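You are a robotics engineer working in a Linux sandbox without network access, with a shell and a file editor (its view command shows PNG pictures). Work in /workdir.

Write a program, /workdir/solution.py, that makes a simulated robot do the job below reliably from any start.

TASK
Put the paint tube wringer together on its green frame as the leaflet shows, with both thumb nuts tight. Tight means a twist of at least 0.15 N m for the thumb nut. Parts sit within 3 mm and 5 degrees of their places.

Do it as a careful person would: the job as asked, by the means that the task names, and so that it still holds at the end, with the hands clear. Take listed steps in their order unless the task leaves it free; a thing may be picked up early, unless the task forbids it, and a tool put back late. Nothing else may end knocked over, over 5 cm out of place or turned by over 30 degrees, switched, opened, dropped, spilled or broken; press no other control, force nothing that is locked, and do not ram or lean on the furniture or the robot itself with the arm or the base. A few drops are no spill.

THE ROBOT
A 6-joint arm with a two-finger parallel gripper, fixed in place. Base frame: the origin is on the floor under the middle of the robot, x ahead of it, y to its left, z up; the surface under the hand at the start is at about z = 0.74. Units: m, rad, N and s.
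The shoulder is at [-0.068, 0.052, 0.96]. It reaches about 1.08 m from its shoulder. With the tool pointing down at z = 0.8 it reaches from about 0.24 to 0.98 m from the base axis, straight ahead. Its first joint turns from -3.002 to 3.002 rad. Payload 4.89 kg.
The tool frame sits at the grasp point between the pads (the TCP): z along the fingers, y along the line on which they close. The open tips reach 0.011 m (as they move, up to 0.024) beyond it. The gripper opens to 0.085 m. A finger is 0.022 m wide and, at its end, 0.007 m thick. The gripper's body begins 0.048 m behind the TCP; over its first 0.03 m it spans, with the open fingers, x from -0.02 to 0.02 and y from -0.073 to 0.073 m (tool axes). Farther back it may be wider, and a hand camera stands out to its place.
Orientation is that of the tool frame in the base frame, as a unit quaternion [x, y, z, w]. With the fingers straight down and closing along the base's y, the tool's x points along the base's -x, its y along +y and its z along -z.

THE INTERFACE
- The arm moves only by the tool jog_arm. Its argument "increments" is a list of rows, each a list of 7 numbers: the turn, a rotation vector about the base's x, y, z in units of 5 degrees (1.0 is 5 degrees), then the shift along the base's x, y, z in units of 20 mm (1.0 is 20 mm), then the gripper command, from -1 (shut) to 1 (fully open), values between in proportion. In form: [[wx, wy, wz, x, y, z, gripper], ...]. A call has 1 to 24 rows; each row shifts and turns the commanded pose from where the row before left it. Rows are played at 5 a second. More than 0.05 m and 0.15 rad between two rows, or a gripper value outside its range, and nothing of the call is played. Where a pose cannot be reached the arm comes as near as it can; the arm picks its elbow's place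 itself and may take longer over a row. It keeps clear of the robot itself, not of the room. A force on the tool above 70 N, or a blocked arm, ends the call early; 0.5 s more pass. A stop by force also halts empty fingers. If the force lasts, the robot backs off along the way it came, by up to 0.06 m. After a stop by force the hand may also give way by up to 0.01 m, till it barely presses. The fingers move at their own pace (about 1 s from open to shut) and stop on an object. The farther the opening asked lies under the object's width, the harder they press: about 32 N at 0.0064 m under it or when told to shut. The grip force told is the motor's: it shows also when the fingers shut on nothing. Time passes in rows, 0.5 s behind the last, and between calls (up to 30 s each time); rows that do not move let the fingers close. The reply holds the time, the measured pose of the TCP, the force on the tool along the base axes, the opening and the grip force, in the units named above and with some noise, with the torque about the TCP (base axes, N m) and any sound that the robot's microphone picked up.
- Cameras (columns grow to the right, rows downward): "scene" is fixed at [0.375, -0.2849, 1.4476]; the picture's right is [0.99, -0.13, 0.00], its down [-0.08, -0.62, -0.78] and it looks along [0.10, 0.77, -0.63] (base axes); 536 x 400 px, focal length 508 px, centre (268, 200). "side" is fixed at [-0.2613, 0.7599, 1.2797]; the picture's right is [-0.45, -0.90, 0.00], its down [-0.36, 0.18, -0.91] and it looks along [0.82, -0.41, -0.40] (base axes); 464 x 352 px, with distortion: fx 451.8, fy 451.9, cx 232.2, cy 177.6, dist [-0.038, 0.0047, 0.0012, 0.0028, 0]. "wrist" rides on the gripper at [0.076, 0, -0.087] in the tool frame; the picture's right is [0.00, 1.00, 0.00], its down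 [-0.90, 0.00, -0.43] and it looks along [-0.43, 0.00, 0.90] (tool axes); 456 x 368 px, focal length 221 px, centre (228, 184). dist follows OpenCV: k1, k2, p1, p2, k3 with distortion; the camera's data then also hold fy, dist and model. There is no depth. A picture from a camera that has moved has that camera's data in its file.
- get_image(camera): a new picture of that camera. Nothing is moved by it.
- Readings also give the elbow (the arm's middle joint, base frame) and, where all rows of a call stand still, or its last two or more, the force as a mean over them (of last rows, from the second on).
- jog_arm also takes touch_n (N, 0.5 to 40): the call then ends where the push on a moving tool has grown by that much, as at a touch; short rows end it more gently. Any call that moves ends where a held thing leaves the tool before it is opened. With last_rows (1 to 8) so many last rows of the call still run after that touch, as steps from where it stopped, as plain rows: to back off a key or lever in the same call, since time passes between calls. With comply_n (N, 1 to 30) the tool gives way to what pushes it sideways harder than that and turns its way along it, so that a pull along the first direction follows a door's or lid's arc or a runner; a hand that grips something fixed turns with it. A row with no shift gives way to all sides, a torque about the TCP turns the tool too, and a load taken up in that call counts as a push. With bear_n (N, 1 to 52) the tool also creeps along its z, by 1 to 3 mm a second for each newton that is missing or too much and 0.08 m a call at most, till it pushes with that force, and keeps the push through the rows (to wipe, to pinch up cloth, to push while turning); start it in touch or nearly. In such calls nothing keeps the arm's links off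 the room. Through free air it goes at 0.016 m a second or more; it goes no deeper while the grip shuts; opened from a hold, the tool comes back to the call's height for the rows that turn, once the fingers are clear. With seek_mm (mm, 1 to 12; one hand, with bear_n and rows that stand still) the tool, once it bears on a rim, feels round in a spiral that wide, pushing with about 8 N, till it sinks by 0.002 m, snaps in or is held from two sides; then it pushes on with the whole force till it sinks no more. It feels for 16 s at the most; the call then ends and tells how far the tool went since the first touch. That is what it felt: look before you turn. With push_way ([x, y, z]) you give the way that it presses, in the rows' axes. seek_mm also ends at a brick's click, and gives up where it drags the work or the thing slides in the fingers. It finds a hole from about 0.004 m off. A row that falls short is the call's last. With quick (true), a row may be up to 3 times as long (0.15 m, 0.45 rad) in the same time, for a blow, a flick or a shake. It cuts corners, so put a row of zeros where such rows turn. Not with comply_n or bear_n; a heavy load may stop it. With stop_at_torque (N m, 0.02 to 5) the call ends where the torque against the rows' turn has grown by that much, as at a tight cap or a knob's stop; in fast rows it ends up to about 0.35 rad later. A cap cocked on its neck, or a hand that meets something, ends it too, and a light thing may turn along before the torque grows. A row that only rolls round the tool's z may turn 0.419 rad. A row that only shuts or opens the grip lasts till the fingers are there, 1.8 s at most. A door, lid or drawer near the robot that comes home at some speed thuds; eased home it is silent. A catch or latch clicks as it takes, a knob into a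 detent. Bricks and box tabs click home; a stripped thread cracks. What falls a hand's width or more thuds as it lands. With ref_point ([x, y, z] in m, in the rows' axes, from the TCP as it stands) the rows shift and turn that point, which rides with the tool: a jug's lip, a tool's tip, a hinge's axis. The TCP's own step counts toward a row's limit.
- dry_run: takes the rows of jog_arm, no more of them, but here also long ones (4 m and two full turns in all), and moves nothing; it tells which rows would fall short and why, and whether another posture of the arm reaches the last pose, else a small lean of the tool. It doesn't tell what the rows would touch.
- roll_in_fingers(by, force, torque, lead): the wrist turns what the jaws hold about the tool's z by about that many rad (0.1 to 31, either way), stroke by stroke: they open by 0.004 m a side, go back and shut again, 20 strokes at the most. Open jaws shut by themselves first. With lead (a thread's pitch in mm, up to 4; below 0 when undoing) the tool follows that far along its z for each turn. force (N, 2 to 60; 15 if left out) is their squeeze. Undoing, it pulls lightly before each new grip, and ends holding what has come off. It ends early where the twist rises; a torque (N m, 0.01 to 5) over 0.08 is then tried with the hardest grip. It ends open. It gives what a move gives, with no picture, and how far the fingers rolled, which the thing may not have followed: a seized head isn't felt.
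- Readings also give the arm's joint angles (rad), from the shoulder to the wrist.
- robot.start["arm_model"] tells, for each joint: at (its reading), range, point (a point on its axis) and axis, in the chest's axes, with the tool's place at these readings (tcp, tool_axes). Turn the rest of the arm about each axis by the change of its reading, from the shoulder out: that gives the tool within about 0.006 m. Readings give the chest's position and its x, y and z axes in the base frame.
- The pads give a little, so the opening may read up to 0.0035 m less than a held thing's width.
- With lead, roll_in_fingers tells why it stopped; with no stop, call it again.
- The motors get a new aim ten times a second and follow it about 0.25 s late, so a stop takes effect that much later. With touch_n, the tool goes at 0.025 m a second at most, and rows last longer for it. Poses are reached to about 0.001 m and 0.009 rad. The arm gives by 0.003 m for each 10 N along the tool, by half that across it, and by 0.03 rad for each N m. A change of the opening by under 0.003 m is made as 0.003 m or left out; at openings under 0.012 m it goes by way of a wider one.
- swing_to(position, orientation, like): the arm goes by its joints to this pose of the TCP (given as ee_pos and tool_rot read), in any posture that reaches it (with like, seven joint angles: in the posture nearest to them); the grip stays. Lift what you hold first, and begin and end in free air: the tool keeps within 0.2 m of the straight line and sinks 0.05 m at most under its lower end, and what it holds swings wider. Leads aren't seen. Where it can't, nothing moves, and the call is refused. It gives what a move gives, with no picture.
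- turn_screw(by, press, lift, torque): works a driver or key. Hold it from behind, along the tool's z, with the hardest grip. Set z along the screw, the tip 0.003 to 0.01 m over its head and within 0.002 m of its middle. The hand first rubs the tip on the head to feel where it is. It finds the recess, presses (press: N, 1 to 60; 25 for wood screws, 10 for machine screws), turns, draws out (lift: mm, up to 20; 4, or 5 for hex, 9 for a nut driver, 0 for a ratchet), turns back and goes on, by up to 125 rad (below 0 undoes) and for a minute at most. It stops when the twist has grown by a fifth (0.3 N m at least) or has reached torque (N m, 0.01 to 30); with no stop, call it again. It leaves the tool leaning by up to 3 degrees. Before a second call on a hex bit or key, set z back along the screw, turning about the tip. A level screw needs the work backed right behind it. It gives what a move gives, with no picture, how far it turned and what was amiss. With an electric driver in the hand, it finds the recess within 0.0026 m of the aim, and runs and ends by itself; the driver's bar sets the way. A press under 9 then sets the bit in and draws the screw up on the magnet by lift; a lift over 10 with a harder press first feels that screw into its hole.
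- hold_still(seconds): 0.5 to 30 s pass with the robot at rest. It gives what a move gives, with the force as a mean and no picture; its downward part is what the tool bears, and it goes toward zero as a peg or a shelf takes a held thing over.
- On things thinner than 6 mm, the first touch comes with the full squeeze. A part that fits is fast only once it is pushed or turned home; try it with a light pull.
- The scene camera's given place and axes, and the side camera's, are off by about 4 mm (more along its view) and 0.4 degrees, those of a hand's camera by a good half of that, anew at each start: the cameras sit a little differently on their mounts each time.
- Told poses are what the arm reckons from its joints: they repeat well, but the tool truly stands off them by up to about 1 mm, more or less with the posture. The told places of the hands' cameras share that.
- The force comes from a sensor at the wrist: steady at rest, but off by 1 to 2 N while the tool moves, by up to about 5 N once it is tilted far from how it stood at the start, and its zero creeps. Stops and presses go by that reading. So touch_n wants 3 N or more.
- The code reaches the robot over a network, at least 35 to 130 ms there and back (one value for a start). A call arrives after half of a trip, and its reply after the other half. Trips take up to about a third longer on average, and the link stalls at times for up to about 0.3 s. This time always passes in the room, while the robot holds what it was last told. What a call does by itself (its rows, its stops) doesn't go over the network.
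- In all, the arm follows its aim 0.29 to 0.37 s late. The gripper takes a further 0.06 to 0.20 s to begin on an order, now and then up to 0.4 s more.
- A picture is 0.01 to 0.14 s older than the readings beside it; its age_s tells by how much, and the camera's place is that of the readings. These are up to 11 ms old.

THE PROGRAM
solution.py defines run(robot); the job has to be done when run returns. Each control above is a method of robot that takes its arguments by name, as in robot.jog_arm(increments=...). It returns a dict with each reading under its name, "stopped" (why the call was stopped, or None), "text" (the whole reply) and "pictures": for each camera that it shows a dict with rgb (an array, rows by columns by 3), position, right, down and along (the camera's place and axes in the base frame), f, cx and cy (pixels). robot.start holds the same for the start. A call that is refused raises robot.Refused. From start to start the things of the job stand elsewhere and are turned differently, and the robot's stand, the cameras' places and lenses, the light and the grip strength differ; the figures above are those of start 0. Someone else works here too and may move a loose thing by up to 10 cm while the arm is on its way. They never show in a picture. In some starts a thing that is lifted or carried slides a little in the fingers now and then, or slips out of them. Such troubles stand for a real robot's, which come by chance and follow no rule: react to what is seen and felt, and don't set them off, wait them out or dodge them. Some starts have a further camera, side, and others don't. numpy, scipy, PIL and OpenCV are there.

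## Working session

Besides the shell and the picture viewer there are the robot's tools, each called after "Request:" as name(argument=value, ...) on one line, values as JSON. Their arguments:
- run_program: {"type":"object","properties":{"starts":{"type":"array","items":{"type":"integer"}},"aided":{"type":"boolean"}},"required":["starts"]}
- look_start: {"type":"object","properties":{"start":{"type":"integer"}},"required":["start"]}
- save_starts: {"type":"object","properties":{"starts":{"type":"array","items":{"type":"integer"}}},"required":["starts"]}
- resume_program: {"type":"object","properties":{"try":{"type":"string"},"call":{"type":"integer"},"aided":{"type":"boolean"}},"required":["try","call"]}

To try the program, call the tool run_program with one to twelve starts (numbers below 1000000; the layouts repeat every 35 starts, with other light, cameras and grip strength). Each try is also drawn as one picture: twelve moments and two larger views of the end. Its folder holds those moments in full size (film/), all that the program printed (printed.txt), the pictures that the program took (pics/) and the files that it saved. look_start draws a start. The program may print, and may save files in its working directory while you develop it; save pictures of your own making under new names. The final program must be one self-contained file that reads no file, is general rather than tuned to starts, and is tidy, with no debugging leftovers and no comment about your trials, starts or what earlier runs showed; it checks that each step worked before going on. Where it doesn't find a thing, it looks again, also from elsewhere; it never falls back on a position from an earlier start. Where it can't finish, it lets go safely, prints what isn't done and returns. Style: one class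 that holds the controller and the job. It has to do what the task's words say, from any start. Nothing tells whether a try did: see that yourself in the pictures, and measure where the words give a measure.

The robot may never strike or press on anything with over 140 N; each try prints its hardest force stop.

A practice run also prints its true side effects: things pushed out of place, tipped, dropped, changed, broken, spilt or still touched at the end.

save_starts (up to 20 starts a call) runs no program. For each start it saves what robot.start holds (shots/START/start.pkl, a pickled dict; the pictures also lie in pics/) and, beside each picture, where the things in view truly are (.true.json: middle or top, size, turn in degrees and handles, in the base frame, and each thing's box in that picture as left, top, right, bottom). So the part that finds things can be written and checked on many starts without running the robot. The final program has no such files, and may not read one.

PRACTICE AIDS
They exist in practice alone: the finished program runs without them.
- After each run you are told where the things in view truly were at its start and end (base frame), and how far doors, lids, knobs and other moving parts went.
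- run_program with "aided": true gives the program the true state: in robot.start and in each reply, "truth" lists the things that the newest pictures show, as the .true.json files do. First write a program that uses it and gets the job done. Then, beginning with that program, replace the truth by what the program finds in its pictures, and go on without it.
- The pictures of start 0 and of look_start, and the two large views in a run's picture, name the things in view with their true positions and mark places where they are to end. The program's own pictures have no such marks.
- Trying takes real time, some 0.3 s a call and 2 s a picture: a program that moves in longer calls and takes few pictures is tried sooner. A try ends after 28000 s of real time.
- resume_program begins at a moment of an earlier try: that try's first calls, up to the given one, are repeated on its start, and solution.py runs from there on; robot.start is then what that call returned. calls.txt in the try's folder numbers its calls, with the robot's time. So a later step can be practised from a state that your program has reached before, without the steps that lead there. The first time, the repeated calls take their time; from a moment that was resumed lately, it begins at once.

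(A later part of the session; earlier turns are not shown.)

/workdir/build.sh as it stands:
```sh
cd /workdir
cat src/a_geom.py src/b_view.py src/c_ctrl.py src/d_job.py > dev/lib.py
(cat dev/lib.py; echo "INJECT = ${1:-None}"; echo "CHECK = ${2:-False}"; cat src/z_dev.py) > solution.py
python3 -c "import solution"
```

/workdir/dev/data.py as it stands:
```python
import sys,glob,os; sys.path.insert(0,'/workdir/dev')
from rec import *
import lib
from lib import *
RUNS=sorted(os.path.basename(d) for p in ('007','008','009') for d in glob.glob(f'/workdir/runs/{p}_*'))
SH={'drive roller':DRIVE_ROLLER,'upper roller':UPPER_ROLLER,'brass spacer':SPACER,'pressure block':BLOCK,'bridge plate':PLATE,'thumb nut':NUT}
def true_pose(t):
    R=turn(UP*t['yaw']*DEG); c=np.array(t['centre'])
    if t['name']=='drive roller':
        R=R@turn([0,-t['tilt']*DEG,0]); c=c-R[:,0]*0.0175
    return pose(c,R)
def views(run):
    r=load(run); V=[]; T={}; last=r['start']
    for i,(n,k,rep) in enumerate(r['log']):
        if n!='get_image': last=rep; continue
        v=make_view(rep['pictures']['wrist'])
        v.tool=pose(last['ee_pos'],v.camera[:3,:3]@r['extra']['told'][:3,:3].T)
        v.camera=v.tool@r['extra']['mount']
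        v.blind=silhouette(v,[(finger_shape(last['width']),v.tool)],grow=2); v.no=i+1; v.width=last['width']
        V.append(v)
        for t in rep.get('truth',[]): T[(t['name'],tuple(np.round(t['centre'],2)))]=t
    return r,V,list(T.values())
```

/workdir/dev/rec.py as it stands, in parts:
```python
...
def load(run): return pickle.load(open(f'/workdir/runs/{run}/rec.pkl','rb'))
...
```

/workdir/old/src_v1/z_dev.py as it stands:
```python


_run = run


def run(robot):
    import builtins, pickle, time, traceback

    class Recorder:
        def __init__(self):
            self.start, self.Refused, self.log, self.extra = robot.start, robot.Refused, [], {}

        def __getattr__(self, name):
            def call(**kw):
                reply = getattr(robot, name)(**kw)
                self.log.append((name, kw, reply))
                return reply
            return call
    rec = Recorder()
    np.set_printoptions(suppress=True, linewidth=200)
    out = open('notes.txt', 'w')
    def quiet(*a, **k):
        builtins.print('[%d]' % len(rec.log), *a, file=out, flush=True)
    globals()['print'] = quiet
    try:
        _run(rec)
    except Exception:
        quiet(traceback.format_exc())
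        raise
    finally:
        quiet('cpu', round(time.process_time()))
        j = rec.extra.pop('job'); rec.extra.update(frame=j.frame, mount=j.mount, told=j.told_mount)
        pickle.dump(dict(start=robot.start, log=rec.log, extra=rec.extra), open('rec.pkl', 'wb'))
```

```bash
cd /workdir && sed -n 260,500p src/d_job.py; cat src/z_dev.py; cat dev/summ.py
```

```text
            raise RuntimeError(f"the {part.kind.name} lies where the hand can't get at it")
        tool, way = choice
        print("drag", self.tell(part), "way", np.round(self.frame[:3, :3].T @ way, 2), "tilt", round(tilt(tool) / DEG))  #dbg
        self.opening = 0.0
        if self.travel(backed(tool, HOVER)) and self.feel(tool[:3, 2] * (HOVER + 8 * MM), 4, step=4 * MM):
            print("touch", np.round((self.tool - tool)[:3, 3] / MM, 1))  #dbg
            self.follow(self.between(self.tool, moved(self.tool, way * DRAG), 3 * MM), bear_n=7, push_way=[0, 0, -1])
            print("dragged", self.reply["stopped"], np.round((self.tool - tool)[:3, 3] / MM), self.reply["wrist_force"])  #dbg
            part.pose = moved(part.pose, (self.tool - tool)[:3, 3] * (0.8, 0.8, 0))
        self.go(self.pulled_in(backed(self.tool, HOVER)))

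    # Laying down

    def parking(self, seat):
        """A tool pose that lays the held part on a bare place, from where its next grip is a better one."""
        part, things = self.held, self.obstacles()
        tippings, lean = laying(part.kind, part.grip)
        level = pose(rotation=hand_axes(0, lean))
        low = min(underside(part.kind.shape, level @ part.grip), carry(level, tip_corners(self.width))[:, 2].min())
        level = moved(level, -np.r_[(level @ part.grip)[:2, 3], low])
        room = part.kind.shape.radius + 0.025
        bare = cv2.blur(self.bare, (int(2 * room / CELL),) * 2)
        spots = carry(self.frame, CHART[::12, ::12][bare[::12, ::12] > 0.8])
        costs = (np.linalg.norm(spots - self.tool[:3, 3], axis=1) - 5 * gap_to(things, spots + UP * 5 * MM, room + 0.04)
                 + 5 * np.maximum(0.0, np.hypot(*(spots - self.arm.shoulder)[:, :2].T) - 0.8))
        heading, options = bearing(self.tool[:, 1]) - np.pi / 2, []
        for spot, aside in product(spots[np.argsort(costs)[:40]], (0, 45, -45, 90, -90, 135, -135, 180)):
            tool = pose(spot, turn(UP * (heading + aside * DEG))) @ level
            if all(self.reachable(step) and self.clearance(step, self.width + 14 * MM, things, part) > 7 * MM
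                   for step in (tool, moved(tool, UP * 0.04), backed(tool, HOVER))):
                laid = SimpleNamespace(kind=part.kind, pose=levelled(part.kind, tool @ part.grip), free=False)
                grip = self.choose_grip(laid, seat)
                options.append((grip.cost if grip else np.inf, tool))
                if (grip and grip.regrips <= tippings and grip.gap > 6 * MM) or len(options) > 20:
                    break
        if not options:
            raise RuntimeError(f"there is no room to lay the {part.kind.name} down")
        print("parking", tippings, round(lean / DEG), len(options))  #dbg
        return min(options, key=lambda option: option[0])[1]

    def set_down(self, seat):
        """Lays the held part on the table, to be taken anew."""
        tool = self.parking(seat)
        if self.bring(moved(tool, UP * 0.04)):
            self.feel(-UP * 0.046, 4, step=3 * MM)
            print("set down", round((self.tool[2, 3] - tool[2, 3]) / MM, 1))  #dbg
            if self.holding():
                self.let_go(14 * MM, HOVER)

    def bring(self, goal):
        """Carries the held part to the goal; tells whether it is still in the fingers."""
        for _ in range(3):
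            arrived = self.travel(goal)
            if not self.holding() or arrived:
                return self.held is not None
        raise RuntimeError(f"the arm can't carry the {self.held.kind.name} on")

    def let_go(self, slack, lift):
        part, self.held = self.held, None
        part.pose, part.state = self.tool @ part.grip, "doubtful"
        self.set_fingers(self.width + slack)
        self.go(self.pulled_in(backed(self.tool, lift)))

    # Fitting

    def measure_grip(self, view):
        """Fits the held part anew, as it may have slid or turned between the pads; little change is likeliest."""
        part, large = self.held, not self.held.kind.small
        play, fits = (2, 0.5, 0.3 if large else 0.05, 0, 0.5 * large, 0.5), []
        for slide, angle in product((0, -3, 3), range(-12, 13, 3) if large else (0,)):
            start = moved(part.grip, (slide * MM, 0, 0), (0, angle * DEG, 0))
            fits.append(refine([view], part.kind.shape, view.tool @ start, play, view.tool[:3, :3]))
            fits[-1].share *= (0.95 if slide else 1) * (0.85 if angle else 1)
        best = max(fits, key=lambda fit: fit.share)
        print("hold", round(best.share, 2), np.round((inverse(view.tool) @ best.pose)[:3, 3] / MM, 1), np.round((inverse(view.tool) @ best.pose - part.grip)[:3, 3] / MM, 1), np.round(turn_vector((inverse(view.tool) @ best.pose)[:3, :3] @ part.grip[:3, :3].T) / DEG, 1))  #dbg
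        if best.share > 0.25:
            part.grip = inverse(view.tool) @ best.pose

    def line_up(self, seat):
        """Holds the part just over its seat, judged in pictures of both; gives the tool's seat pose."""
        part, kind = self.held, self.held.kind
        for _ in range(3):
            view = self.look()
            self.measure_grip(view)
            others = [(kind.shape, view.tool @ part.grip)] + self.obstacles()[len(self.fixtures):]
            fit = refine([view], FRAME, self.frame, (1, 1, 0.5, 0, 0, 0.5), others=others, reaches=(2.5, 2, 1.5, 1.2))
            tools = [fit.pose @ seat @ same @ inverse(part.grip) for same in kind.alike]
            tool = min(tools, key=lambda tool: turned_apart(tool, self.tool))
            part.ready = part.ready and self.seating(kind, part.grip, seat) is not None
            if not part.ready:
                break
            goal = moved(tool, UP * (kind.entry + 6 * MM))
            off = np.linalg.norm((goal - self.tool)[:2, 3]) + 0.03 * turned_apart(goal, self.tool)
            print("line up: frame", round(fit.share, 2), np.round((inverse(self.frame) @ fit.pose)[:3, 3] / MM, 2), "off", np.round((goal - self.tool)[:3, 3] / MM, 1))  #dbg
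            near = apart(goal, self.tool) < 3 * MM
            self.settle(goal)
            if not self.holding() or (near and off < 1.5 * MM):
                break
        return tool

    def press(self, tool):
        """Feels down towards the tool's seat pose till it goes no deeper; gives how far it falls short."""
        for _ in range(4):
            before = self.tool[2, 3]
            touched = self.feel(UP * (tool[2, 3] - 3 * MM - before), 8)
            short = self.tool[2, 3] - tool[2, 3]
            if not touched or short < 1.5 * MM or before - self.tool[2, 3] < 0.7 * MM or self.reply["grip_force"] < 10:
                break
        return short

    def insert(self, seat):
        """Lowers the held part on to its seat; tells whether it got there."""
        part, kind = self.held, self.held.kind
        tool = self.seating(kind, part.grip, seat)
        if tool is None:
            return False
        above = self.pulled_in(moved(tool, UP * (0.128 - underside(kind.shape, seat))))
        if not self.bring(above):
            return False
        for nudge in (0, 1, -1):
            tool = self.line_up(moved(seat, (nudge * MM, 0, 0)))
            if not self.holding() or not part.ready:
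                break
            short = self.press(tool)
            print("insert", kind.name, nudge, "short", round(short / MM, 1), np.round((tool - self.tool)[:2, 3] / MM, 1), self.reply["wrist_force"], self.reply["wrist_torque"])  #dbg
            if self.holding() and short > kind.give and kind.spin != 0:
                self.follow([], rest=6, bear_n=8, seek_mm=4)
                print("seek", self.reply["stopped"], self.reply.get("the tool went since the first touch"))  #dbg
                short = self.press(tool)
                print("insert", kind.name, "sought", "short", round(short / MM, 1), np.round((tool - self.tool)[:2, 3] / MM, 1), self.reply["wrist_force"], self.reply["wrist_torque"])  #dbg
            if not self.holding() or short < kind.give:
                return self.held is not None
            self.go(moved(self.tool, UP * (kind.entry + 6 * MM - short)))
            if not self.holding():
                break
        if self.held:
            self.go(above)
        return False

    def height_over(self, part, seat):
        """How high a picture shows the part over its seat; None if it doesn't show it well."""
        view, things = self.look(), self.obstacles(but=part)
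        fits = [refine([view], part.kind.shape, moved(self.frame @ seat, UP * rise * MM), (0.5, 0.5, 2, 0, 0, 1),
                       others=things, reaches=(2, 1.5, 1.2)) for rise in (0, 3, 6)]
        best = fits[np.argmax(np.array([fit.share for fit in fits]) * (1.15, 1, 1))]
        print("height", part.kind.name, np.round([fit.share for fit in fits], 2), np.round([(fit.pose[2, 3] - self.table - seat[2, 3]) / MM for fit in fits], 1))  #dbg
        return best.pose[2, 3] - self.table - seat[2, 3] if best.share > 0.3 else None

    def sits(self, part, seat):
        own = inverse(self.frame @ seat) @ part.pose
        lowest = -NUT_TRAVEL if part.kind is NUTS else 0.0
        return (np.hypot(*own[:2, 3]) < 2.8 * MM and lowest - 2 * MM < own[2, 3] < 2 * MM
                and skew(part.kind, own, pose()) < (4 if not part.free else 9) * DEG)

    def tighten(self, nut, seat):
        """Spins a nut down its stud till the twist is reached; tells whether it is tight on the plate."""
        width = NUTS.spans[0][1]
        grip = inverse(backed(pose(UP * NUTS.tips, FINGERS_DOWN), tip_reach(width)))
        tool = self.seating(NUTS, grip, moved(seat, UP * min(0.0, nut.pose[2, 3] - self.table - seat[2, 3])))
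        if tool is None:
            raise RuntimeError("the stud is out of reach")
        self.opening = width + 13 * MM
        self.travel(self.pulled_in(moved(tool, UP * 0.035)))
        self.settle(moved(tool, UP * 0.02))
        self.feel((tool - self.tool)[:3, 3], 6)
        tight = False
        for _ in range(4 if apart(self.tool, tool) < 2.5 * MM else 0):
            self.note(self.robot.roll_in_fingers(by=31, lead=1.0, torque=NUT_TORQUE))
            print("roll", self.reply.get("fingers rolled"), self.reply.get("strokes"), round((tool[2, 3] - self.tool[2, 3]) / MM, 1), self.reply["stopped"])  #dbg
            if self.reply["stopped"]:
                tight = "rose to the torque" in self.reply["stopped"]
                break
        self.go(self.pulled_in(backed(self.tool, 0.04)))
        home = moved(seat, -UP * NUT_TRAVEL)
        nut.pose = self.frame @ home
        return tight and (self.height_over(nut, home) or 0.0) < 2.5 * MM

    def fit(self, kind, seat):
        """Brings a part of this kind on to the seat, by as many regrips as it needs."""
        parts = [part for part in self.parts if part.kind is kind and part.state != "fitted"]
        part = min(parts or [self.add_part(kind, self.frame, "lost")], key=lambda part: apart(part.pose, self.frame @ seat))
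        failed, misses = [], 0
        for _ in range(24):
            if part.state in ("lost", "doubtful"):
                self.find(part, seat)
            if self.sits(part, seat):
                if kind is not NUTS or self.tighten(part, seat):
                    part.state = "fitted"
                    return
                part.state = "doubtful"
                continue
            grip = self.aim(part, seat, failed) if misses < 3 else None
            if grip is None:
                if part.state == "measured":
                    self.drag(part)
                    misses = 0
                part.state = "doubtful"
            elif not self.take(part, grip):
                failed.append(grip.tool)
                misses += part.state != "lost"
            elif part.ready and self.insert(seat):
                self.let_go(9 * MM, kind.entry + 0.03)
                part.pose, part.free = self.frame @ seat, False
                if (self.height_over(part, seat) or 0.0) < 2.5 * MM:
                    part.state = "measured"
            elif self.holding():
                self.set_down(seat)
        raise RuntimeError(f"the {kind.name} wouldn't go on to its seat")

    def assemble(self):
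        self.finds = []  #dbg
        self.find_frame()
        self.survey(self.calibrate() + self.tour(SURVEYS[0]))
        while self.to_do:
            self.fit(*self.to_do[0])
            self.to_do.pop(0)

    def give_up(self, trouble):
        """Lets go of what the hand holds, as low as it can, and tells what isn't done."""
        print(f"Not done, as {trouble}:", ", ".join(kind.name for kind, _ in self.to_do))
        if self.holding():
            try:
                self.set_down(self.to_do[0][1])
            except RuntimeError:
                self.feel(-UP * (self.tool[2, 3] - self.table), 4, step=4 * MM)
                self.let_go(9 * MM, HOVER)

    def withdraw(self):
        self.go(self.pulled_in(moved(self.tool, UP * max(0.0, self.table + 0.25 - self.tool[2, 3]))))


def run(robot):
    job = Wringer(robot)
    robot.extra["job"] = job  #dbg
    try:
        job.assemble()
    except (RuntimeError, robot.Refused) as trouble:
        job.give_up(trouble)
    job.withdraw()


_run = run


def run(robot):
    import builtins, pickle, time, traceback

    rng, drops = np.random.default_rng(int(robot.start['pictures']['wrist']['rgb'].astype(int).sum())), []

    class Recorder:
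        def __init__(self):
            self.start, self.Refused, self.log, self.extra = robot.start, robot.Refused, [], {}

        def __getattr__(self, name):
            def call(**kw):
                job = self.extra.get('job')
                callers = [f.name for f in traceback.extract_stack()]
                if INJECT and name == 'jog_arm' and job.held and 'bring' in callers and 'insert' in callers and len(kw['increments']) > 6 and len(drops) < INJECT[1] and job.held.kind.name[:3] in INJECT[3] and drops.count(job.held.kind.name) < INJECT[4] and rng.random() < INJECT[0]:
                    rows = [list(row) for row in kw['increments']]
                    moving = max(k for k, row in enumerate(rows) if any(row[:6]) or k == 0) + 1
                    cut = int(np.clip(round(moving * rng.uniform(*INJECT[2])), 2, moving))
                    rows = rows[:cut]
                    rows[-1][6] = 2 * (job.width + 0.012) / 0.085 - 1
                    rows = rows[:22] + [[0] * 6 + [2 * (job.width + 0.012) / 0.085 - 1]] * 2
                    self.log.append((name, dict(increments=rows), robot.jog_arm(increments=rows)))
                    rows = [[0] * 6 + [-1]] * 2
                    reply = dict(robot.jog_arm(increments=rows))
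                    reply['stopped'] = 'the held thing left the tool'
                    drops.append(job.held.kind.name)
                    self.log.append((name, dict(increments=rows), reply))
                    print('inject', job.held.kind.name, np.round(carry(inverse(job.frame), reply['ee_pos']) / MM))
                    return reply
                reply = getattr(robot, name)(**kw)
                self.log.append((name, kw, reply))
                return reply
            return call
    rec = Recorder()
    np.set_printoptions(suppress=True, linewidth=200)
    out = open('notes.txt', 'w')
    def quiet(*a, **k):
        builtins.print('[%d]' % len(rec.log), *a, file=out, flush=True)
    globals()['print'] = quiet
    plain_tell = Wringer.tell
    def tell(self, part):
        text = plain_tell(self, part)
        found = []
        for _, _, reply in rec.log[::-1][:16]:
            found += [t for t in reply.get('truth', []) if t['name'] == part.kind.name]
        if found:
            centre = carry(part.pose, (0.0175 * (part.kind is DRIVE), 0, 0))
            t = min(found, key=lambda t: round(np.linalg.norm(t['centre'] - centre), 2))
            text += ' | err %s yaw %d tilt %s vs %d,%d' % (np.round((centre - t['centre']) / MM, 1), (bearing(part.pose[:, 0]) / DEG - t['yaw'] + 45) % 90 - 45, t['tilt'], np.arcsin(np.clip(part.pose[2, 0], -1, 1)) / DEG, np.arccos(np.clip(part.pose[2, 2], -1, 1)) / DEG)
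        return text
    Wringer.tell = tell
    try:
        _run(rec)
        job = rec.extra['job']
        if CHECK and not job.to_do:
            for seat in NUTS.seats:
                def yaw():
                    job.look()
                    place = carry(job.frame @ seat, (0, 0, 0))
                    return min((t for t in rec.log[-1][2]['truth'] if t['name'] == 'thumb nut'), key=lambda t: np.linalg.norm(t['centre'] - place))['yaw']
                grip = inverse(backed(pose(UP * NUTS.tips, FINGERS_DOWN), tip_reach(0.026)))
                tool = job.seating(NUTS, grip, moved(seat, -UP * NUT_TRAVEL))
                job.opening = 0.039
                job.travel(job.pulled_in(moved(tool, UP * 0.035)))
                job.settle(moved(tool, UP * 0.02))
                job.feel((tool - job.tool)[:3, 3], 6)
                twists = [yaw()]
                job.set_fingers(0.0)
                zero = job.reply['wrist_torque'][2]
                for _ in range(14):
                    job.follow([moved(job.tool, 0, -UP * 1.0 * DEG)], rest=2)
                    twists.append((round(zero - job.reply['wrist_torque'][2], 2), yaw()) if _ % 2 else round(zero - job.reply['wrist_torque'][2], 2))
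                    if abs(zero - job.reply['wrist_torque'][2]) > 0.3:
                        break
                print('check', twists, yaw())
                job.set_fingers(0.039)
                job.go(job.pulled_in(backed(job.tool, 0.04)))
    except Exception:
        quiet(traceback.format_exc())
        builtins.print('dev error')
    finally:
        quiet('cpu', round(time.process_time()))
        j = rec.extra.pop('job'); rec.extra.update(frame=j.frame, mount=j.mount, told=j.told_mount)
        pickle.dump(dict(start=robot.start, log=rec.log, extra=rec.extra), open('rec.pkl', 'wb'))
"""summ.py RUNPREFIX [v]: the unusual lines of each run's notes"""
import sys,glob,re,os
for d in sorted(glob.glob(f'/workdir/runs/{sys.argv[1]}*'),key=lambda d:(d.split('_')[0],int(d.split('start')[-1]))):
    L=open(d+'/notes.txt').read().split('\n')
    c=lambda w:sum(w in l for l in L)
    ins=[(l.split()[2][:3],float(re.search(r'short (\S+)',l)[1])) for l in L if '] insert' in l]
    print('==',os.path.basename(d),'grips',c('] closed'),'parks',c('] parking'),'inspects',c('] inspect'),'lost',c('] lost'),'drags',c('] drag '),'|',' '.join(f'{n}{s}' for n,s in ins),[l for l in L if 'Not done' in l or 'Error' in l or 'cpu' in l])
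    if len(sys.argv)>2:
        for l in L:
            w=l.split()
            if len(w)<2: continue
            k=w[1]; show=k in('lost','drag','dragged','touch','parking','set','seek','inspect','measured','inject')
            if k in('inspect','measured') and 'roller' in l and int(w[0][1:-1])<130 and not any('] lost' in m and 'roller' in m for m in L) and float(re.findall(r' (\d\.\d+)',l)[-3 if k=='measured' else -1])>0.4: show=False
            if k=='grip': show='regrips 0' not in l or float(re.search(r'gap (\S+)',l)[1])<4
            if k=='sight': show=float(w[4])<0.42 or int(w[-1])>6
            if k=='down': show=max(abs(float(x)) for x in re.findall(r'-?\d+\.\d*',l.split(']')[1]))>1.5
            if k=='insert': show=float(re.search(r'short (\S+)',l)[1])>2.2
            if k=='height': a=[float(x) for x in re.findall(r'-?\d+\.\d*',l)]; show=a[0]*1.15<max(a[1:3]) or a[0]<0.35 or abs(a[3])>1.5
            if k=='lost': l=l.split(' x[')[0]
            if k=='inspect' and 'roller' in l and 'DR' not in sys.argv: show=False
            if k=='measured' and 'roller' in l and 'DR' not in sys.argv: show=False
            if show: print('  ',re.sub(r' +',' ',l).replace('np.float64','')[:190])
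```

```bash
cd /workdir && sh build.sh None True && tail -5 solution.py
```

```text
        builtins.print('dev error')
    finally:
        quiet('cpu', round(time.process_time()))
        j = rec.extra.pop('job'); rec.extra.update(frame=j.frame, mount=j.mount, told=j.told_mount)
        pickle.dump(dict(start=robot.start, log=rec.log, extra=rec.extra), open('rec.pkl', 'wb'))
```

Request:
run_program(starts=[54,77], aided=true)

```text
start 54: the program ran to its end; ended at 2159 s after 585 calls; force stops 0; side effects: none; picture: runs/022_start54/film.png
truly, at the start (base frame, m): drive roller middle [0.759, 0.242, 0.758], turned -79.0 degrees; upper roller middle [0.808, 0.442, 0.753], turned 28.0 degrees; brass spacer middle [0.506, 0.341, 0.746], turned -156.0 degrees; pressure block middle [0.54, 0.603, 0.747], turned -25.0 degrees; brass spacer middle [0.633, 0.581, 0.746], turned -126.0 degrees; pressure block middle [0.704, 0.548, 0.747], turned -92.0 degrees; bridge plate middle [0.555, 0.256, 0.745], turned 91.0 degrees; thumb nut middle [0.374, 0.456, 0.748], turned -178.0 degrees; thumb nut middle [0.477, 0.567, 0.748], turned -39.0 degrees; roller rest middle [0.701, 0.343, 0.753], turned -56.0 degrees
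truly, at the end (base frame, m): drive roller middle [0.621, 0.468, 0.782], turned -45.0 degrees; upper roller middle [0.608, 0.482, 0.81], turned -45.0 degrees; brass spacer middle [0.64, 0.449, 0.796], turned 135.0 degrees; pressure block middle [0.576, 0.513, 0.825], turned -45.0 degrees; brass spacer middle [0.576, 0.513, 0.796], turned -45.0 degrees; pressure block middle [0.64, 0.449, 0.825], turned -45.0 degrees; bridge plate middle [0.608, 0.481, 0.838], turned 135.0 degrees; thumb nut middle [0.653, 0.462, 0.851], turned 103.0 degrees; thumb nut middle [0.564, 0.5, 0.851], turned -75.0 degrees; roller rest middle [0.704, 0.338, 0.753], turned -55.0 degrees; leaflet middle [0.833, 0.676, 0.873], turned -41.0 degrees

start 77: the program ran to its end; ended at 904 s after 294 calls; force stops 0; side effects: none; picture: runs/022_start77/film.png
truly, at the start (base frame, m): drive roller middle [0.727, 0.274, 0.757], turned -131.0 degrees; upper roller middle [0.571, 0.389, 0.753], turned -176.0 degrees; brass spacer middle [0.485, 0.522, 0.746], turned -133.0 degrees; pressure block middle [0.53, 0.452, 0.747], turned 21.0 degrees; brass spacer middle [0.396, 0.426, 0.746], turned 48.0 degrees; pressure block middle [0.512, 0.327, 0.747], turned -120.0 degrees; bridge plate middle [0.749, 0.544, 0.745], turned -41.0 degrees; thumb nut middle [0.492, 0.666, 0.748], turned 8.0 degrees; thumb nut middle [0.387, 0.534, 0.748], turned 64.0 degrees; roller rest middle [0.742, 0.403, 0.753], turned -45.0 degrees
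truly, at the end (base frame, m): drive roller middle [0.62, 0.539, 0.782], turned -45.0 degrees; upper roller middle [0.608, 0.552, 0.81], turned 135.0 degrees; brass spacer middle [0.576, 0.583, 0.796], turned 135.0 degrees; pressure block middle [0.576, 0.583, 0.825], turned 135.0 degrees; brass spacer middle [0.64, 0.52, 0.796], turned 136.0 degrees; pressure block middle [0.64, 0.52, 0.825], turned -45.0 degrees; bridge plate middle [0.609, 0.552, 0.838], turned -45.0 degrees; thumb nut middle [0.564, 0.571, 0.851], turned -21.0 degrees; thumb nut middle [0.653, 0.532, 0.851], turned 17.0 degrees; roller rest middle [0.742, 0.403, 0.753], turned -45.0 degrees; leaflet middle [0.875, 0.679, 0.873], turned -41.0 degrees
```

```bash
cd /workdir && grep -h "check\|roll \|Error\|Not done" runs/022_start*/notes.txt; cd dev && python3 summ.py 022 v
```

```text
[412] roll 18.326 7 4.0 None
[413] roll 15.708 6 5.3 None
[414] roll 11.502 8 5.0 None
[415] roll 11.851 8 5.3 None
[457] roll 15.202 7 0.3 None
[458] roll 8.29 8 0.7 None
[459] roll 12.531 10 1.1 None
[460] roll 4.782 7 2.7 the twist at the wrist rose to the torque asked for
[522] roll 18.326 7 3.6 None
[523] roll 15.708 6 6.5 None
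[524] roll 8.412 7 7.3 the twist at the wrist rose to the torque asked for
[554] check [-75.0, -0.01, (0.02, -74.0), -0.11, (-0.13, -74.0), -0.19, (-0.23, -75.0), -0.23, (-0.3, -75.0), -0.2, (-0.25, -75.0), -0.25, (-0.23, -75.0), -0.25, (-0.22, -75.0)] -75.0
[583] check [105.0, -0.1, (-0.08, 105.0), -0.11, (-0.13, 104.0), -0.13, (-0.06, 104.0), -0.08, (-0.09, 104.0), -0.1, (-0.09, 104.0), -0.06, (-0.03, 104.0), -0.06, (-0.02, 103.0)] 103.0
[199] roll 18.326 7 1.4 None
[200] roll 15.708 6 2.2 None
[201] roll 3.944 4 2.3 the twist at the wrist rose to the torque asked for
[230] roll 18.326 7 1.7 None
[231] roll 15.708 6 3.3 None
[232] roll 4.119 4 3.0 the twist at the wrist rose to the torque asked for
[262] check [-20.0, -0.08, (-0.1, -20.0), -0.08, (-0.1, -20.0), -0.09, (-0.03, -20.0), -0.06, (-0.05, -20.0), -0.15, (-0.15, -20.0), -0.23, (-0.26, -20.0), -0.22, (-0.25, -21.0)] -21.0
[292] check [22.0, -0.16, (-0.28, 21.0), -0.25, (-0.28, 20.0), -0.24, (-0.18, 19.0), -0.2, (-0.25, 19.0), -0.15, (-0.23, 18.0), -0.11, (-0.16, 18.0), -0.24, (-0.2, 17.0)] 17.0
== 022_start54 grips 19 parks 3 inspects 14 lost 7 drags 0 | dri27.5 dri-0.6 bra-1.1 bra1.8 upp-0.2 pre-0.4 pre1.1 bri0.5 thu-0.2 thu-1.0 ['[585] cpu 455']
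   [51] insert drive roller 0 short 27.5 [ 0.1 -0.3] [0.7, 0.0, 0.6] [-0.04, 0.08, 0.01]
   [52] lost drive roller [ 0.5 0.1 15.6]
   [82] lost drive roller [ 5.8 0.9 15.6]
   [127] grip brass spacer 81 tilt 10 regrips 1 gap 13.1 width 0.024
   [134] parking 0 -10 1
   [136] set down -0.2
   [146] inspect brass spacer [-239. 37. 6.] 0.67
   [146] measured brass spacer [-238.7 36.1 5.4] x[ 0.16 -0.99 -0. ] z[-0. 0. 1.] measured | err [ 0.3 -0.4 -0.4] yaw 0 tilt 0 vs 0,0 0.67 0.81 0.68
   [200] lost upper roller [139. 92.9 13.2]
   [232] height upper roller [0.4 0.54 0.56] [-0.6 4.2 5.1]
   [281] lost bridge plate [ 30.2 -48.9 5. ]
   [303] inspect bridge plate [ 75. -110. 6.] 0.78
   [303] measured bridge plate [ 73.2 -107.7 7.2] x[0.2 0.98 0.01] z[ 0.1 -0.02 -0.99] measured free | err [-0. -0.3 -0.6] yaw 0 tilt 174 vs 0,173 0.78 0.92 0.94
   [303] grip bridge plate 166 tilt 36 regrips 2 gap 12.7 width 0.056
   [310] parking 1 -55 1
   [312] set down 0.5
   [322] inspect bridge plate [ 48. -204. 58.] 0.68
   [322] measured bridge plate [ 47.4 -204.9 57.6] x[0. 0. 1.] z[-0.83 -0.55 0. ] measured | err [ 0.1 -0.1 -0.2] yaw -28 tilt 90 vs 89,90 0.68 0.82 0.69
   [322] grip bridge plate 97 tilt 35 regrips 1 gap 13.3 width 0.056
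   [329] parking 0 -55 1
   [331] set down -0.8
   [341] inspect bridge plate [ 24. -227. 10.] 0.86
   [341] measured bridge plate [ 23.3 -227. 4.3] x[-0.83 -0.56 -0. ] z[0. 0. 1.] measured | err [-0.6 -0.7 -0.5] yaw 0 tilt 0 vs 0,0 0.86 0.9 0.91
   [350] lost bridge plate [ 20.5 -195.9 5. ]
   [365] inspect bridge plate [ 28. -224. 6.] 0.89
   [365] measured bridge plate [ 21.9 -228.9 4.4] x[-0.83 -0.55 0. ] z[-0. -0. 1.] measured | err [ 0. -0.1 -0.4] yaw 0 tilt 0 vs 0,0 0.89 0.92 0.92
   [424] inspect thumb nut [-45. -18. 111.] 0.41
   [424] measured thumb nut [-45.4 -18.1 115.1] x[ 1. 0.02 -0. ] z[-0. -0. -1.] measured | err [-0.9 -0.2 4.3] yaw 25 tilt 0 vs 0,180 0.41 0.46 0.78
   [424] grip thumb nut 164 tilt 35 regrips 2 gap 8.1 width 0.026000000000000002
   [431] lost thumb nut [-45.7 -27.4 8. ]
   [453] inspect thumb nut [-40. -20. 116.] 0.56
   [453] measured thumb nut [-45.3 -18. 110.1] x[ 0.96 -0.28 -0. ] z[ 0. -0. 1.] measured | err [-0.8 -0.2 -0.7] yaw 8 tilt 0 vs 0,0 0.56 0.65 0.73
   [471] lost thumb nut [-25.8 -54.5 8. ]
   [493] inspect thumb nut [-55. -85. 11.] 0.66
   [493] measured thumb nut [-55.5 -84.5 7.1] x[-0.23 -0.97 -0. ] z[-0. -0. 1.] measured | err [ 0.1 -0.2 -0.8] yaw -24 tilt 0 vs 0,0 0.66 0.69 0.91
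== 022_start77 grips 9 parks 0 inspects 2 lost 0 drags 0 | dri0.2 bra-0.4 bra-0.5 upp-0.3 pre-0.3 pre0.2 bri0.4 thu0.1 thu0.0 ['[294] cpu 75']
   [55] sight brass spacer 0.34 [0.3 0.5 0. ] 1
   [222] height thumb nut [0.76 0.63 0.32] [-2. 0.5 6.6]
   [234] height thumb nut [0.85 0.36 0.37] [-2.3 2.6 6.5]
```

```bash
cd /workdir/dev && cat calls.py; sed -n '/^\[39[0-9]\]/,$p' ../runs/022_start54/notes.txt | cut -c1-200 | head -80
```

```text
"""calls.py RUN FROM TO: readings and truth (frame coordinates) for a range of calls"""
from data import *
r=load(sys.argv[1]); F=inverse(r['extra']['frame']); a,b=int(sys.argv[2]),int(sys.argv[3]); name=sys.argv[4] if len(sys.argv)>4 else None
fy=bearing(r['extra']['frame'][:,0])/DEG
for i in range(a,b+1):
    n,k,rep=r['log'][i-1]
    if n=='get_image':
        print(i,'pic',[(t['name'][:9],np.round(carry(F,t['centre'])/MM).tolist(),round(t['yaw']-fy),t['tilt']) for t in rep.get('truth',[]) if name and name in t['name']])
    else:
        T=pose(rep['ee_pos'],Rotation.from_quat(rep['tool_rot']).as_matrix())
        print(i,n[:4],len(k.get('increments',[])),rep['time_s'],np.round(carry(F,rep['ee_pos'])/MM,1),round(bearing((F@T)[:,0])/DEG),round(tilt(T)/DEG),'w',rep['width'],rep['grip_force'],rep['wrist_force'],rep['stopped'] or '',[l for l in rep['text'].split('\n') if 'sound' in l or 'heard' in l] or '')
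[391] hold 0.63 [ 1.1 -0.1 20.3] [ 0.6 -0.1  0. ] [-0.  0.  0.]
[391] line up: frame 0.78 [0.17 0.32 0.  ] off [ 0.5 -0.3 -7.6]
[398] hold 0.57 [ 0.9  0.  20.3] [-0.1  0.1  0. ] [-0.  0.  0.]
[398] line up: frame 0.74 [0.21 0.35 0.03] off [ 0.3 -0.5 -0.5]
[400] insert thumb nut 0 short -0.2 [0.9 0.2] [0.7, 1.5, 0.5] [-0.15, 0.13, 0.0]
[403] height thumb nut [0.74 0.74 0.28] [0.4 1.  7.2]
[412] roll 18.326 7 4.0 None
[413] roll 15.708 6 5.3 None
[414] roll 11.502 8 5.0 None
[415] roll 11.851 8 5.3 None
[424]    on seat 0.23
[424]    place thumb nut [-0.002 -0.002  0.116] 0.435
[424]    place thumb nut [-0.007 -0.012  0.091] 0.02
[424]    fits thumb nut [0.37 0.41]
[424]    fits brass spacer [0.18]
[424]    fits thumb nut [0.23]
[424]    fits brass spacer [0.24]
[424] inspect thumb nut [-45. -18. 111.] 0.41
[424] measured thumb nut [-45.4 -18.1 115.1] x[ 1.    0.02 -0.  ] z[-0. -0. -1.] measured  | err [-0.9 -0.2  4.3] yaw 25 tilt 0 vs 0,180 0.41 0.46 0.78
[424] grip thumb nut 164 tilt 35 regrips 2 gap 8.1 width 0.026000000000000002
[426] sight thumb nut 0.42 [ 0.7 -0.1 -0. ] 0
[428] down [ 0.3  0.6 -0. ] [0.0, 0.2, 0.2]
[429] closed 0.0252 21.3 [-0.8, 1.4, -0.2]
[431] lost thumb nut [-45.7 -27.4   8. ] x[0.71 0.71 0.  ] z[0. 0. 1.] lost  | err [  -7.7   -6.6 -102.8] yaw -21 tilt 0 vs 0,0
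[444]    place thumb nut [-0.042  0.014  0.116] 0.212
[444]    place thumb nut [-0.011 -0.018  0.016] 0.058
[444]    place thumb nut [-0.057  0.035  0.106] 0.023
[453]    on seat 0.22
[453]    place thumb nut [0.008 0.008 0.111] 0.329
[453]    place thumb nut [-0.012  0.003  0.131] 0.094
[453]    fits thumb nut [0.54 0.56]
[453]    fits brass spacer [0.17]
[453]    fits thumb nut [0.37 0.38]
[453]    fits brass spacer [0.15]
[453] inspect thumb nut [-40. -20. 116.] 0.56
[453] measured thumb nut [-45.3 -18.  110.1] x[ 0.96 -0.28 -0.  ] z[ 0. -0.  1.] measured  | err [-0.8 -0.2 -0.7] yaw 8 tilt 0 vs 0,0 0.56 0.65 0.73
[457] roll 15.202 7 0.3 None
[458] roll 8.29 8 0.7 None
[459] roll 12.531 10 1.1 None
[460] roll 4.782 7 2.7 the twist at the wrist rose to the torque asked for
[462] height thumb nut [0.7  0.63 0.26] [-0.8  0.1  7.3]
[462] grip thumb nut 2 tilt 0 regrips 0 gap 13.2 width 0.026000000000000002
[464] sight thumb nut 0.81 [ 0.2  0.4 -0. ] 4
[466] down [ 0.1 -0.1  0.2] [1.6, 0.1, -0.3]
[467] closed 0.0259 20.9 [1.0, 0.2, 0.1]
[471] lost thumb nut [-25.8 -54.5   8. ] x[0.71 0.71 0.  ] z[0. 0. 1.] lost  | err [42.3  0.2  0.2] yaw 34 tilt 0 vs 0,0
[484]    place thumb nut [-0.099 -0.021  0.011] 0.323
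[484]    place thumb nut [-0.011 -0.018  0.016] 0.041
[484]    place thumb nut [-0.088 -0.018  0.036] 0.017
[493]    place thumb nut [0.003 0.003 0.006] 0.685
[493]    place thumb nut [-0.007 -0.002  0.031] 0.078
[493]    fits thumb nut [0.56 0.27 0.33 0.24 0.63 0.66]
[493]    fits brass spacer [0.18 0.25 0.17 0.21]
[493]    fits thumb nut [0.44 0.45]
[493]    fits brass spacer [0.19]
[493] inspect thumb nut [-55. -85.  11.] 0.66
[493] measured thumb nut [-55.5 -84.5   7.1] x[-0.23 -0.97 -0.  ] z[-0. -0.  1.] measured  | err [ 0.1 -0.2 -0.8] yaw -24 tilt 0 vs 0,0 0.66 0.69 0.91
[493] grip thumb nut 4 tilt 5 regrips 0 gap 13.2 width 0.026000000000000002
[495] sight thumb nut 0.7 [ 0.1 -0.  -0. ] 4
[497] down [-0.1 -0.5 -0.3] [1.3, 0.0, -0.2]
[498] closed 0.0256 20.7 [0.7, 0.4, -0.1]
[502] hold 0.6 [-0.2  0.1 20.4] [-0.5  0.1  0. ] [0. 0. 0.]
[502] line up: frame 0.63 [ 0.08 -0.34 -0.17] off [-0.7 -1.4 -6.9]
[509] hold 0.54 [ 0.3  0.1 20.4] [ 0.5 -0.1  0. ] [0. 0. 0.]
[509] line up: frame 0.64 [-0.05 -0.54 -0.17] off [ 0.7 -0.3  0.5]
[515] insert thumb nut 0 short -1.0 [ 0.1 -0.2] [0.4, -0.8, 3.9] [0.01, 0.18, 0.01]
[518] height thumb nut [0.6  0.47 0.31] [-1.2  0.5  7.6]
[522] roll 18.326 7 3.6 None
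[523] roll 15.708 6 6.5 None
[524] roll 8.412 7 7.3 the twist at the wrist rose to the torque asked for
[526] height thumb nut [0.71 0.67 0.16] [-1.3 -0.6  5.7]
[554] check [-75.0, -0.01, (0.02, -74.0), -0.11, (-0.13, -74.0), -0.19, (-0.23, -75.0), -0.23, (-0.3, -75.0), -0.2, (-0.25, -75.0), -0.25, (-0.23, -75.0), -0.25, (-0.22, -75.0)] -75.0
[583] check [105.0, -0.1, (-0.08, 105.0), -0.11, (-0.13, 104.0), -0.13, (-0.06, 104.0), -0.08, (-0.09, 104.0), -0.1, (-0.09, 104.0), -0.06, (-0.03, 104.0), -0.06, (-0.02, 103.0)] 103.0
[585] cpu 455
```

```bash
cd /workdir/dev && python3 - <<'E'
import pickle,numpy as np
for run in ('022_start54','022_start77'):
    R=pickle.load(open(f'../runs/{run}/rec.pkl','rb'))
    print(run)
    for i,(n,kw,r) in enumerate(R['log'],1):
        if n=='roll_in_fingers':
            print(i,r['text'].replace('\n',' | ')[:700] if i in (412,524) else {k:v for k,v in r.items() if k in('wrist_torque','wrist_force','width','grip_force','fingers rolled','strokes','stopped','time_s')})
    L=R['log']
    for i in range(len(L)-32,len(L)):
        n,kw,r=L[i]
        if n=='jog_arm': print(i+1,r['wrist_torque'],r['wrist_force'],r['width'],r['grip_force'],round(r['joint angles'][-1],3))
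E
```

```text
022_start54
412 time_s: 1162.7 | ee_pos: [0.5642, 0.5002, 0.8732] | tool_rot: [0.843, 0.538, -0.01, -0.001] | wrist_force: [0.2, 0.8, 0.1] | mean force: [0.33, 0.76, 0.02] | wrist_torque: [-0.09, 0.05, 0.01] | width: 0.0383 | grip_force: 0.1 | joint angles: [0.59, 0.644, 0.0, 1.41, 2.035, 1.567, 2.595] | elbow: [0.2681, 0.1479, 1.3] | chest position: [-0.0001, 0.0001, 0.9601] | chest axes: [[1.0, 0.0, 0.0], [0.0, 1.0, 0.0], [0.0, 0.0, 1.0]] | fingers rolled: 18.326 | strokes: 7
413 {'stopped': None, 'time_s': 1224.5, 'wrist_force': [0.1, 0.7, -0.6], 'wrist_torque': [-0.07, 0.05, 0.0], 'width': 0.0383, 'grip_force': 0.1, 'fingers rolled': 15.708, 'strokes': 6}
414 {'stopped': None, 'time_s': 1301.7, 'wrist_force': [0.3, 0.9, 0.1], 'wrist_torque': [-0.11, 0.05, 0.0], 'width': 0.0389, 'grip_force': 0.1, 'fingers rolled': 11.502, 'strokes': 8}
415 {'stopped': None, 'time_s': 1378.9, 'wrist_force': [-0.1, 0.8, -0.4], 'wrist_torque': [-0.08, -0.01, 0.0], 'width': 0.0389, 'grip_force': 0.0, 'fingers rolled': 11.851, 'strokes': 8}
457 {'stopped': None, 'time_s': 1569.2, 'wrist_force': [0.3, 0.4, -0.1], 'wrist_torque': [-0.04, 0.06, 0.0], 'width': 0.0389, 'grip_force': 0.0, 'fingers rolled': 15.202, 'strokes': 7}
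458 {'stopped': None, 'time_s': 1647.3, 'wrist_force': [0.5, 0.5, -0.6], 'wrist_torque': [-0.04, 0.09, 0.0], 'width': 0.0389, 'grip_force': 0.0, 'fingers rolled': 8.29, 'strokes': 8}
459 {'stopped': None, 'time_s': 1726.7, 'wrist_force': [1.4, 0.6, -0.9], 'wrist_torque': [-0.07, 0.23, 0.0], 'width': 0.0389, 'grip_force': 0.1, 'fingers rolled': 12.531, 'strokes': 10}
460 {'stopped': 'the twist at the wrist rose to the torque asked for', 'time_s': 1774.2, 'wrist_force': [0.8, 0.1, -0.9], 'wrist_torque': [0.02, 0.14, 0.0], 'width': 0.0383, 'grip_force': 0.0, 'fingers rolled': 4.782, 'strokes': 7}
522 {'stopped': None, 'time_s': 1963.4, 'wrist_force': [0.9, 0.6, 0.0], 'wrist_torque': [-0.06, 0.14, 0.0], 'width': 0.0383, 'grip_force': 0.1, 'fingers rolled': 18.326, 'strokes': 7}
523 {'stopped': None, 'time_s': 2025.4, 'wrist_force': [0.8, 0.9, -0.2], 'wrist_torque': [-0.1, 0.12, -0.01], 'width': 0.0383, 'grip_force': 0.1, 'fingers rolled': 15.708, 'strokes': 6}
524 time_s: 2085.3 | ee_pos: [0.6524, 0.4616, 0.8699] | tool_rot: [0.96, -0.28, 0.003, 0.001] | wrist_force: [1.7, 0.4, -0.4] | mean force: [1.67, 0.48, -0.37] | wrist_torque: [-0.03, 0.25, -0.01] | width: 0.0389 | grip_force: 0.0 | joint angles: [0.485, 0.73, 0.0, 1.278, 2.011, 1.578, -2.091] | elbow: [0.307, 0.1379, 1.2768] | chest position: [-0.0001, 0.0001, 0.9601] | chest axes: [[1.0, 0.0, 0.0], [0.0, 1.0, 0.0], [0.0, 0.0, 1.0]] | fingers rolled: 8.412 | strokes: 7 | stopped: the twist at the wrist rose to the torque asked for
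555 [-0.06, 0.17, 0.01] [1.2, 0.6, 0.4] 0.0389 0.1 0.222
556 [-0.09, 0.15, -0.02] [1.0, 0.9, -0.2] 0.0389 0.1 0.222
557 [-0.13, 0.14, -0.01] [0.9, 1.0, -0.3] 0.0389 0.0 0.045
558 [-0.11, 0.23, 0.01] [1.6, 1.0, 0.4] 0.0389 0.0 0.037
559 [0.0, 0.15, 0.0] [1.1, 0.2, 0.3] 0.0389 0.0 0.037
561 [-0.12, 0.18, 0.04] [1.2, 1.1, 0.5] 0.0256 21.0 0.037
562 [0.07, 0.15, 0.14] [0.8, -0.3, 0.5] 0.0256 20.6 0.047
563 [-0.17, 0.15, 0.12] [1.5, 0.9, 0.4] 0.0256 20.9 0.072
565 [-0.19, 0.15, 0.15] [1.2, 0.5, 0.5] 0.0256 21.1 0.086
566 [-0.09, 0.21, 0.17] [1.7, -0.1, 0.9] 0.0256 21.1 0.103
568 [-0.17, 0.21, 0.17] [1.9, 1.2, 0.2] 0.0256 20.4 0.12
569 [-0.18, 0.18, 0.1] [1.8, 1.0, 0.6] 0.0259 20.9 0.14
571 [0.0, 0.18, 0.12] [1.2, 0.1, 0.1] 0.0259 20.9 0.155
572 [-0.11, 0.18, 0.13] [1.6, 0.6, 0.6] 0.0259 20.7 0.175
574 [-0.06, 0.28, 0.14] [2.0, 1.3, 0.2] 0.0259 20.7 0.192
575 [-0.17, 0.19, 0.13] [1.8, 0.7, -0.3] 0.0259 21.1 0.206
577 [-0.24, 0.17, 0.1] [1.5, 1.6, 0.4] 0.0259 20.7 0.227
578 [0.01, 0.19, 0.07] [1.1, 0.7, 0.2] 0.0259 21.3 0.243
580 [-0.06, 0.23, 0.1] [1.4, 1.2, 0.0] 0.0259 20.7 0.264
581 [-0.18, 0.17, 0.06] [1.4, 1.1, 0.3] 0.0259 20.8 0.279
584 [-0.04, 0.2, 0.0] [1.4, 0.5, 0.4] 0.0392 0.1 0.279
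585 [-0.07, 0.14, -0.01] [1.0, 0.8, -0.1] 0.0392 0.0 0.279
022_start77
199 {'stopped': None, 'time_s': 505.8, 'wrist_force': [-0.2, 0.1, 0.2], 'wrist_torque': [-0.02, -0.03, -0.02], 'width': 0.0389, 'grip_force': 0.1, 'fingers rolled': 18.326, 'strokes': 7}
200 {'stopped': None, 'time_s': 571.2, 'wrist_force': [0.0, 0.0, 0.3], 'wrist_torque': [0.01, 0.0, 0.0], 'width': 0.0389, 'grip_force': 0.0, 'fingers rolled': 15.708, 'strokes': 6}
201 {'stopped': 'the twist at the wrist rose to the torque asked for', 'time_s': 607.4, 'wrist_force': [-0.3, 0.2, 0.0], 'wrist_torque': [0.0, -0.04, -0.02], 'width': 0.0397, 'grip_force': 0.1, 'fingers rolled': 3.944, 'strokes': 4}
230 {'stopped': None, 'time_s': 724.4, 'wrist_force': [-0.1, -0.3, -0.1], 'wrist_torque': [0.03, 0.0, 0.0], 'width': 0.0383, 'grip_force': 0.1, 'fingers rolled': 18.326, 'strokes': 7}
231 {'stopped': None, 'time_s': 790.6, 'wrist_force': [-0.3, -0.4, -0.2], 'wrist_torque': [0.07, -0.04, -0.01], 'width': 0.0383, 'grip_force': 0.1, 'fingers rolled': 15.708, 'strokes': 6}
232 {'stopped': 'the twist at the wrist rose to the torque asked for', 'time_s': 826.6, 'wrist_force': [0.4, -0.6, 0.4], 'wrist_torque': [0.06, 0.05, -0.03], 'width': 0.0383, 'grip_force': 0.0, 'fingers rolled': 4.119, 'strokes': 4}
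263 [0.07, -0.01, 0.02] [0.0, -0.5, 0.1] 0.0397 0.0 0.293
264 [0.02, 0.02, -0.01] [0.2, 0.0, -0.3] 0.0397 0.1 0.293
265 [0.09, -0.06, 0.0] [-0.3, -0.8, 0.6] 0.0397 0.0 -0.051
266 [-0.04, 0.0, 0.0] [0.0, 0.2, -0.1] 0.0397 0.2 -0.051
267 [-0.06, 0.04, 0.0] [0.3, 0.3, -0.2] 0.0397 0.1 -0.051
268 [-0.05, 0.04, 0.0] [0.2, 0.2, 0.6] 0.0397 0.0 -0.051
270 [-0.17, -0.01, 0.01] [1.4, -1.2, 0.2] 0.0252 29.9 -0.051
271 [0.11, 0.12, 0.17] [0.4, 0.1, 0.0] 0.0252 29.2 -0.04
272 [0.02, 0.03, 0.29] [0.2, 0.6, 0.2] 0.0252 30.1 -0.023
274 [0.05, 0.14, 0.26] [0.7, -1.1, 0.9] 0.0252 29.7 -0.007
275 [-0.03, 0.06, 0.29] [0.4, -1.1, 0.5] 0.0255 29.5 0.014
277 [0.14, 0.08, 0.25] [-0.2, -0.2, 0.2] 0.0255 29.5 0.026
278 [0.17, 0.09, 0.19] [-0.1, -1.1, 0.6] 0.0255 30.1 0.045
280 [0.16, 0.03, 0.21] [-0.4, -0.4, 0.4] 0.0255 30.2 0.061
281 [0.1, -0.02, 0.26] [-0.3, 0.3, 0.3] 0.0255 29.4 0.082
283 [0.17, 0.1, 0.16] [-0.1, -0.5, 0.7] 0.0255 29.8 0.096
284 [-0.09, -0.02, 0.24] [0.7, 0.0, 0.6] 0.0255 30.1 0.119
286 [0.11, 0.15, 0.12] [-0.1, -1.4, 0.5] 0.0255 29.5 0.133
287 [0.12, 0.11, 0.17] [0.0, -1.1, 0.4] 0.0255 29.6 0.155
289 [-0.04, -0.07, 0.25] [0.0, 0.3, 0.2] 0.0261 30.3 0.168
290 [-0.15, 0.0, 0.21] [0.6, 0.2, 0.2] 0.0261 29.8 0.187
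293 [0.05, 0.02, 0.0] [0.1, -0.5, -0.1] 0.0389 0.1 0.194
294 [0.0, 0.03, -0.02] [0.1, -0.1, 0.1] 0.0389 0.0 0.194
```

```bash
cd /workdir && python3 - <<'E'
import pickle
R=pickle.load(open('runs/022_start77/rec.pkl','rb'))
print([t for t in R['log'][272][2]['truth'] if 'nut' in t['name']])
E
sed -n 268,272p runs/022_start77/calls.txt | cut -c1-150
cat > dev/exp_twist.py <<'E'
import numpy as np
def run(robot):
    out=open('notes.txt','w')
    place=np.array(robot.start['ee_pos'])
    def yaw():
        r=robot.get_image(camera='wrist')
        return min((t for t in r['truth'] if t['name']=='thumb nut'),key=lambda t:np.linalg.norm(t['centre']-place))['yaw']
    total=0
    print('start',yaw(),file=out)
    for step,count in ((2,25),(-2,45)):
        for k in range(count):
            r=robot.jog_arm(increments=[[0,0,step/5,0,0,0,-1]])
            total+=step
            print(total,round(np.degrees(r['joint angles'][-1]),1),r['wrist_torque'][2],r['width'],yaw(),r['stopped'] or '',[l for l in r['text'].split('\n') if 'sound' in l or 'heard' in l] or '',file=out,flush=True)
E
cp dev/exp_twist.py solution.py
```

```text
[{'name': 'thumb nut', 'centre': [0.564, 0.571, 0.851], 'size': [0.026, 0.026, 0.016], 'yaw': -21.0, 'tilt': 0, 'foot_top_z': [0.843, 0.859]}, {'name': 'thumb nut', 'centre': [0.653, 0.532, 0.851], 'size': [0.026, 0.026, 0.016], 'yaw': 21.0, 'tilt': 0, 'foot_top_z': [0.843, 0.859]}]
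268 875.2 s jog_arm
269 875.3 s get_image
270 877.0 s jog_arm
271 878.4 s jog_arm
272 879.8 s jog_arm
```

Request:
resume_program(try="022_start77", call=270, aided=true)

```text
start 77: the program ran to its end; ended at 961 s after 141 calls; force stops 0; side effects: wr nut1 is still touched; picture: runs/023_start77/film.png
truly, at the start (base frame, m): drive roller middle [0.727, 0.274, 0.757], turned -131.0 degrees; upper roller middle [0.571, 0.389, 0.753], turned -176.0 degrees; brass spacer middle [0.485, 0.522, 0.746], turned -133.0 degrees; pressure block middle [0.53, 0.452, 0.747], turned 21.0 degrees; brass spacer middle [0.396, 0.426, 0.746], turned 48.0 degrees; pressure block middle [0.512, 0.327, 0.747], turned -120.0 degrees; bridge plate middle [0.749, 0.544, 0.745], turned -41.0 degrees; thumb nut middle [0.492, 0.666, 0.748], turned 8.0 degrees; thumb nut middle [0.387, 0.534, 0.748], turned 64.0 degrees; roller rest middle [0.742, 0.403, 0.753], turned -45.0 degrees
truly, at the end (base frame, m): drive roller middle [0.62, 0.539, 0.782], turned -45.0 degrees; upper roller middle [0.608, 0.552, 0.81], turned 135.0 degrees; brass spacer middle [0.576, 0.583, 0.796], turned 135.0 degrees; pressure block middle [0.576, 0.583, 0.825], turned 135.0 degrees; brass spacer middle [0.64, 0.52, 0.796], turned 136.0 degrees; pressure block middle [0.64, 0.52, 0.825], turned -45.0 degrees; bridge plate middle [0.609, 0.552, 0.838], turned -45.0 degrees; thumb nut middle [0.564, 0.571, 0.851], turned -21.0 degrees; thumb nut middle [0.653, 0.532, 0.851], turned 19.0 degrees; roller rest middle [0.742, 0.403, 0.753], turned -45.0 degrees; leaflet middle [0.875, 0.679, 0.873], turned -41.0 degrees
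```

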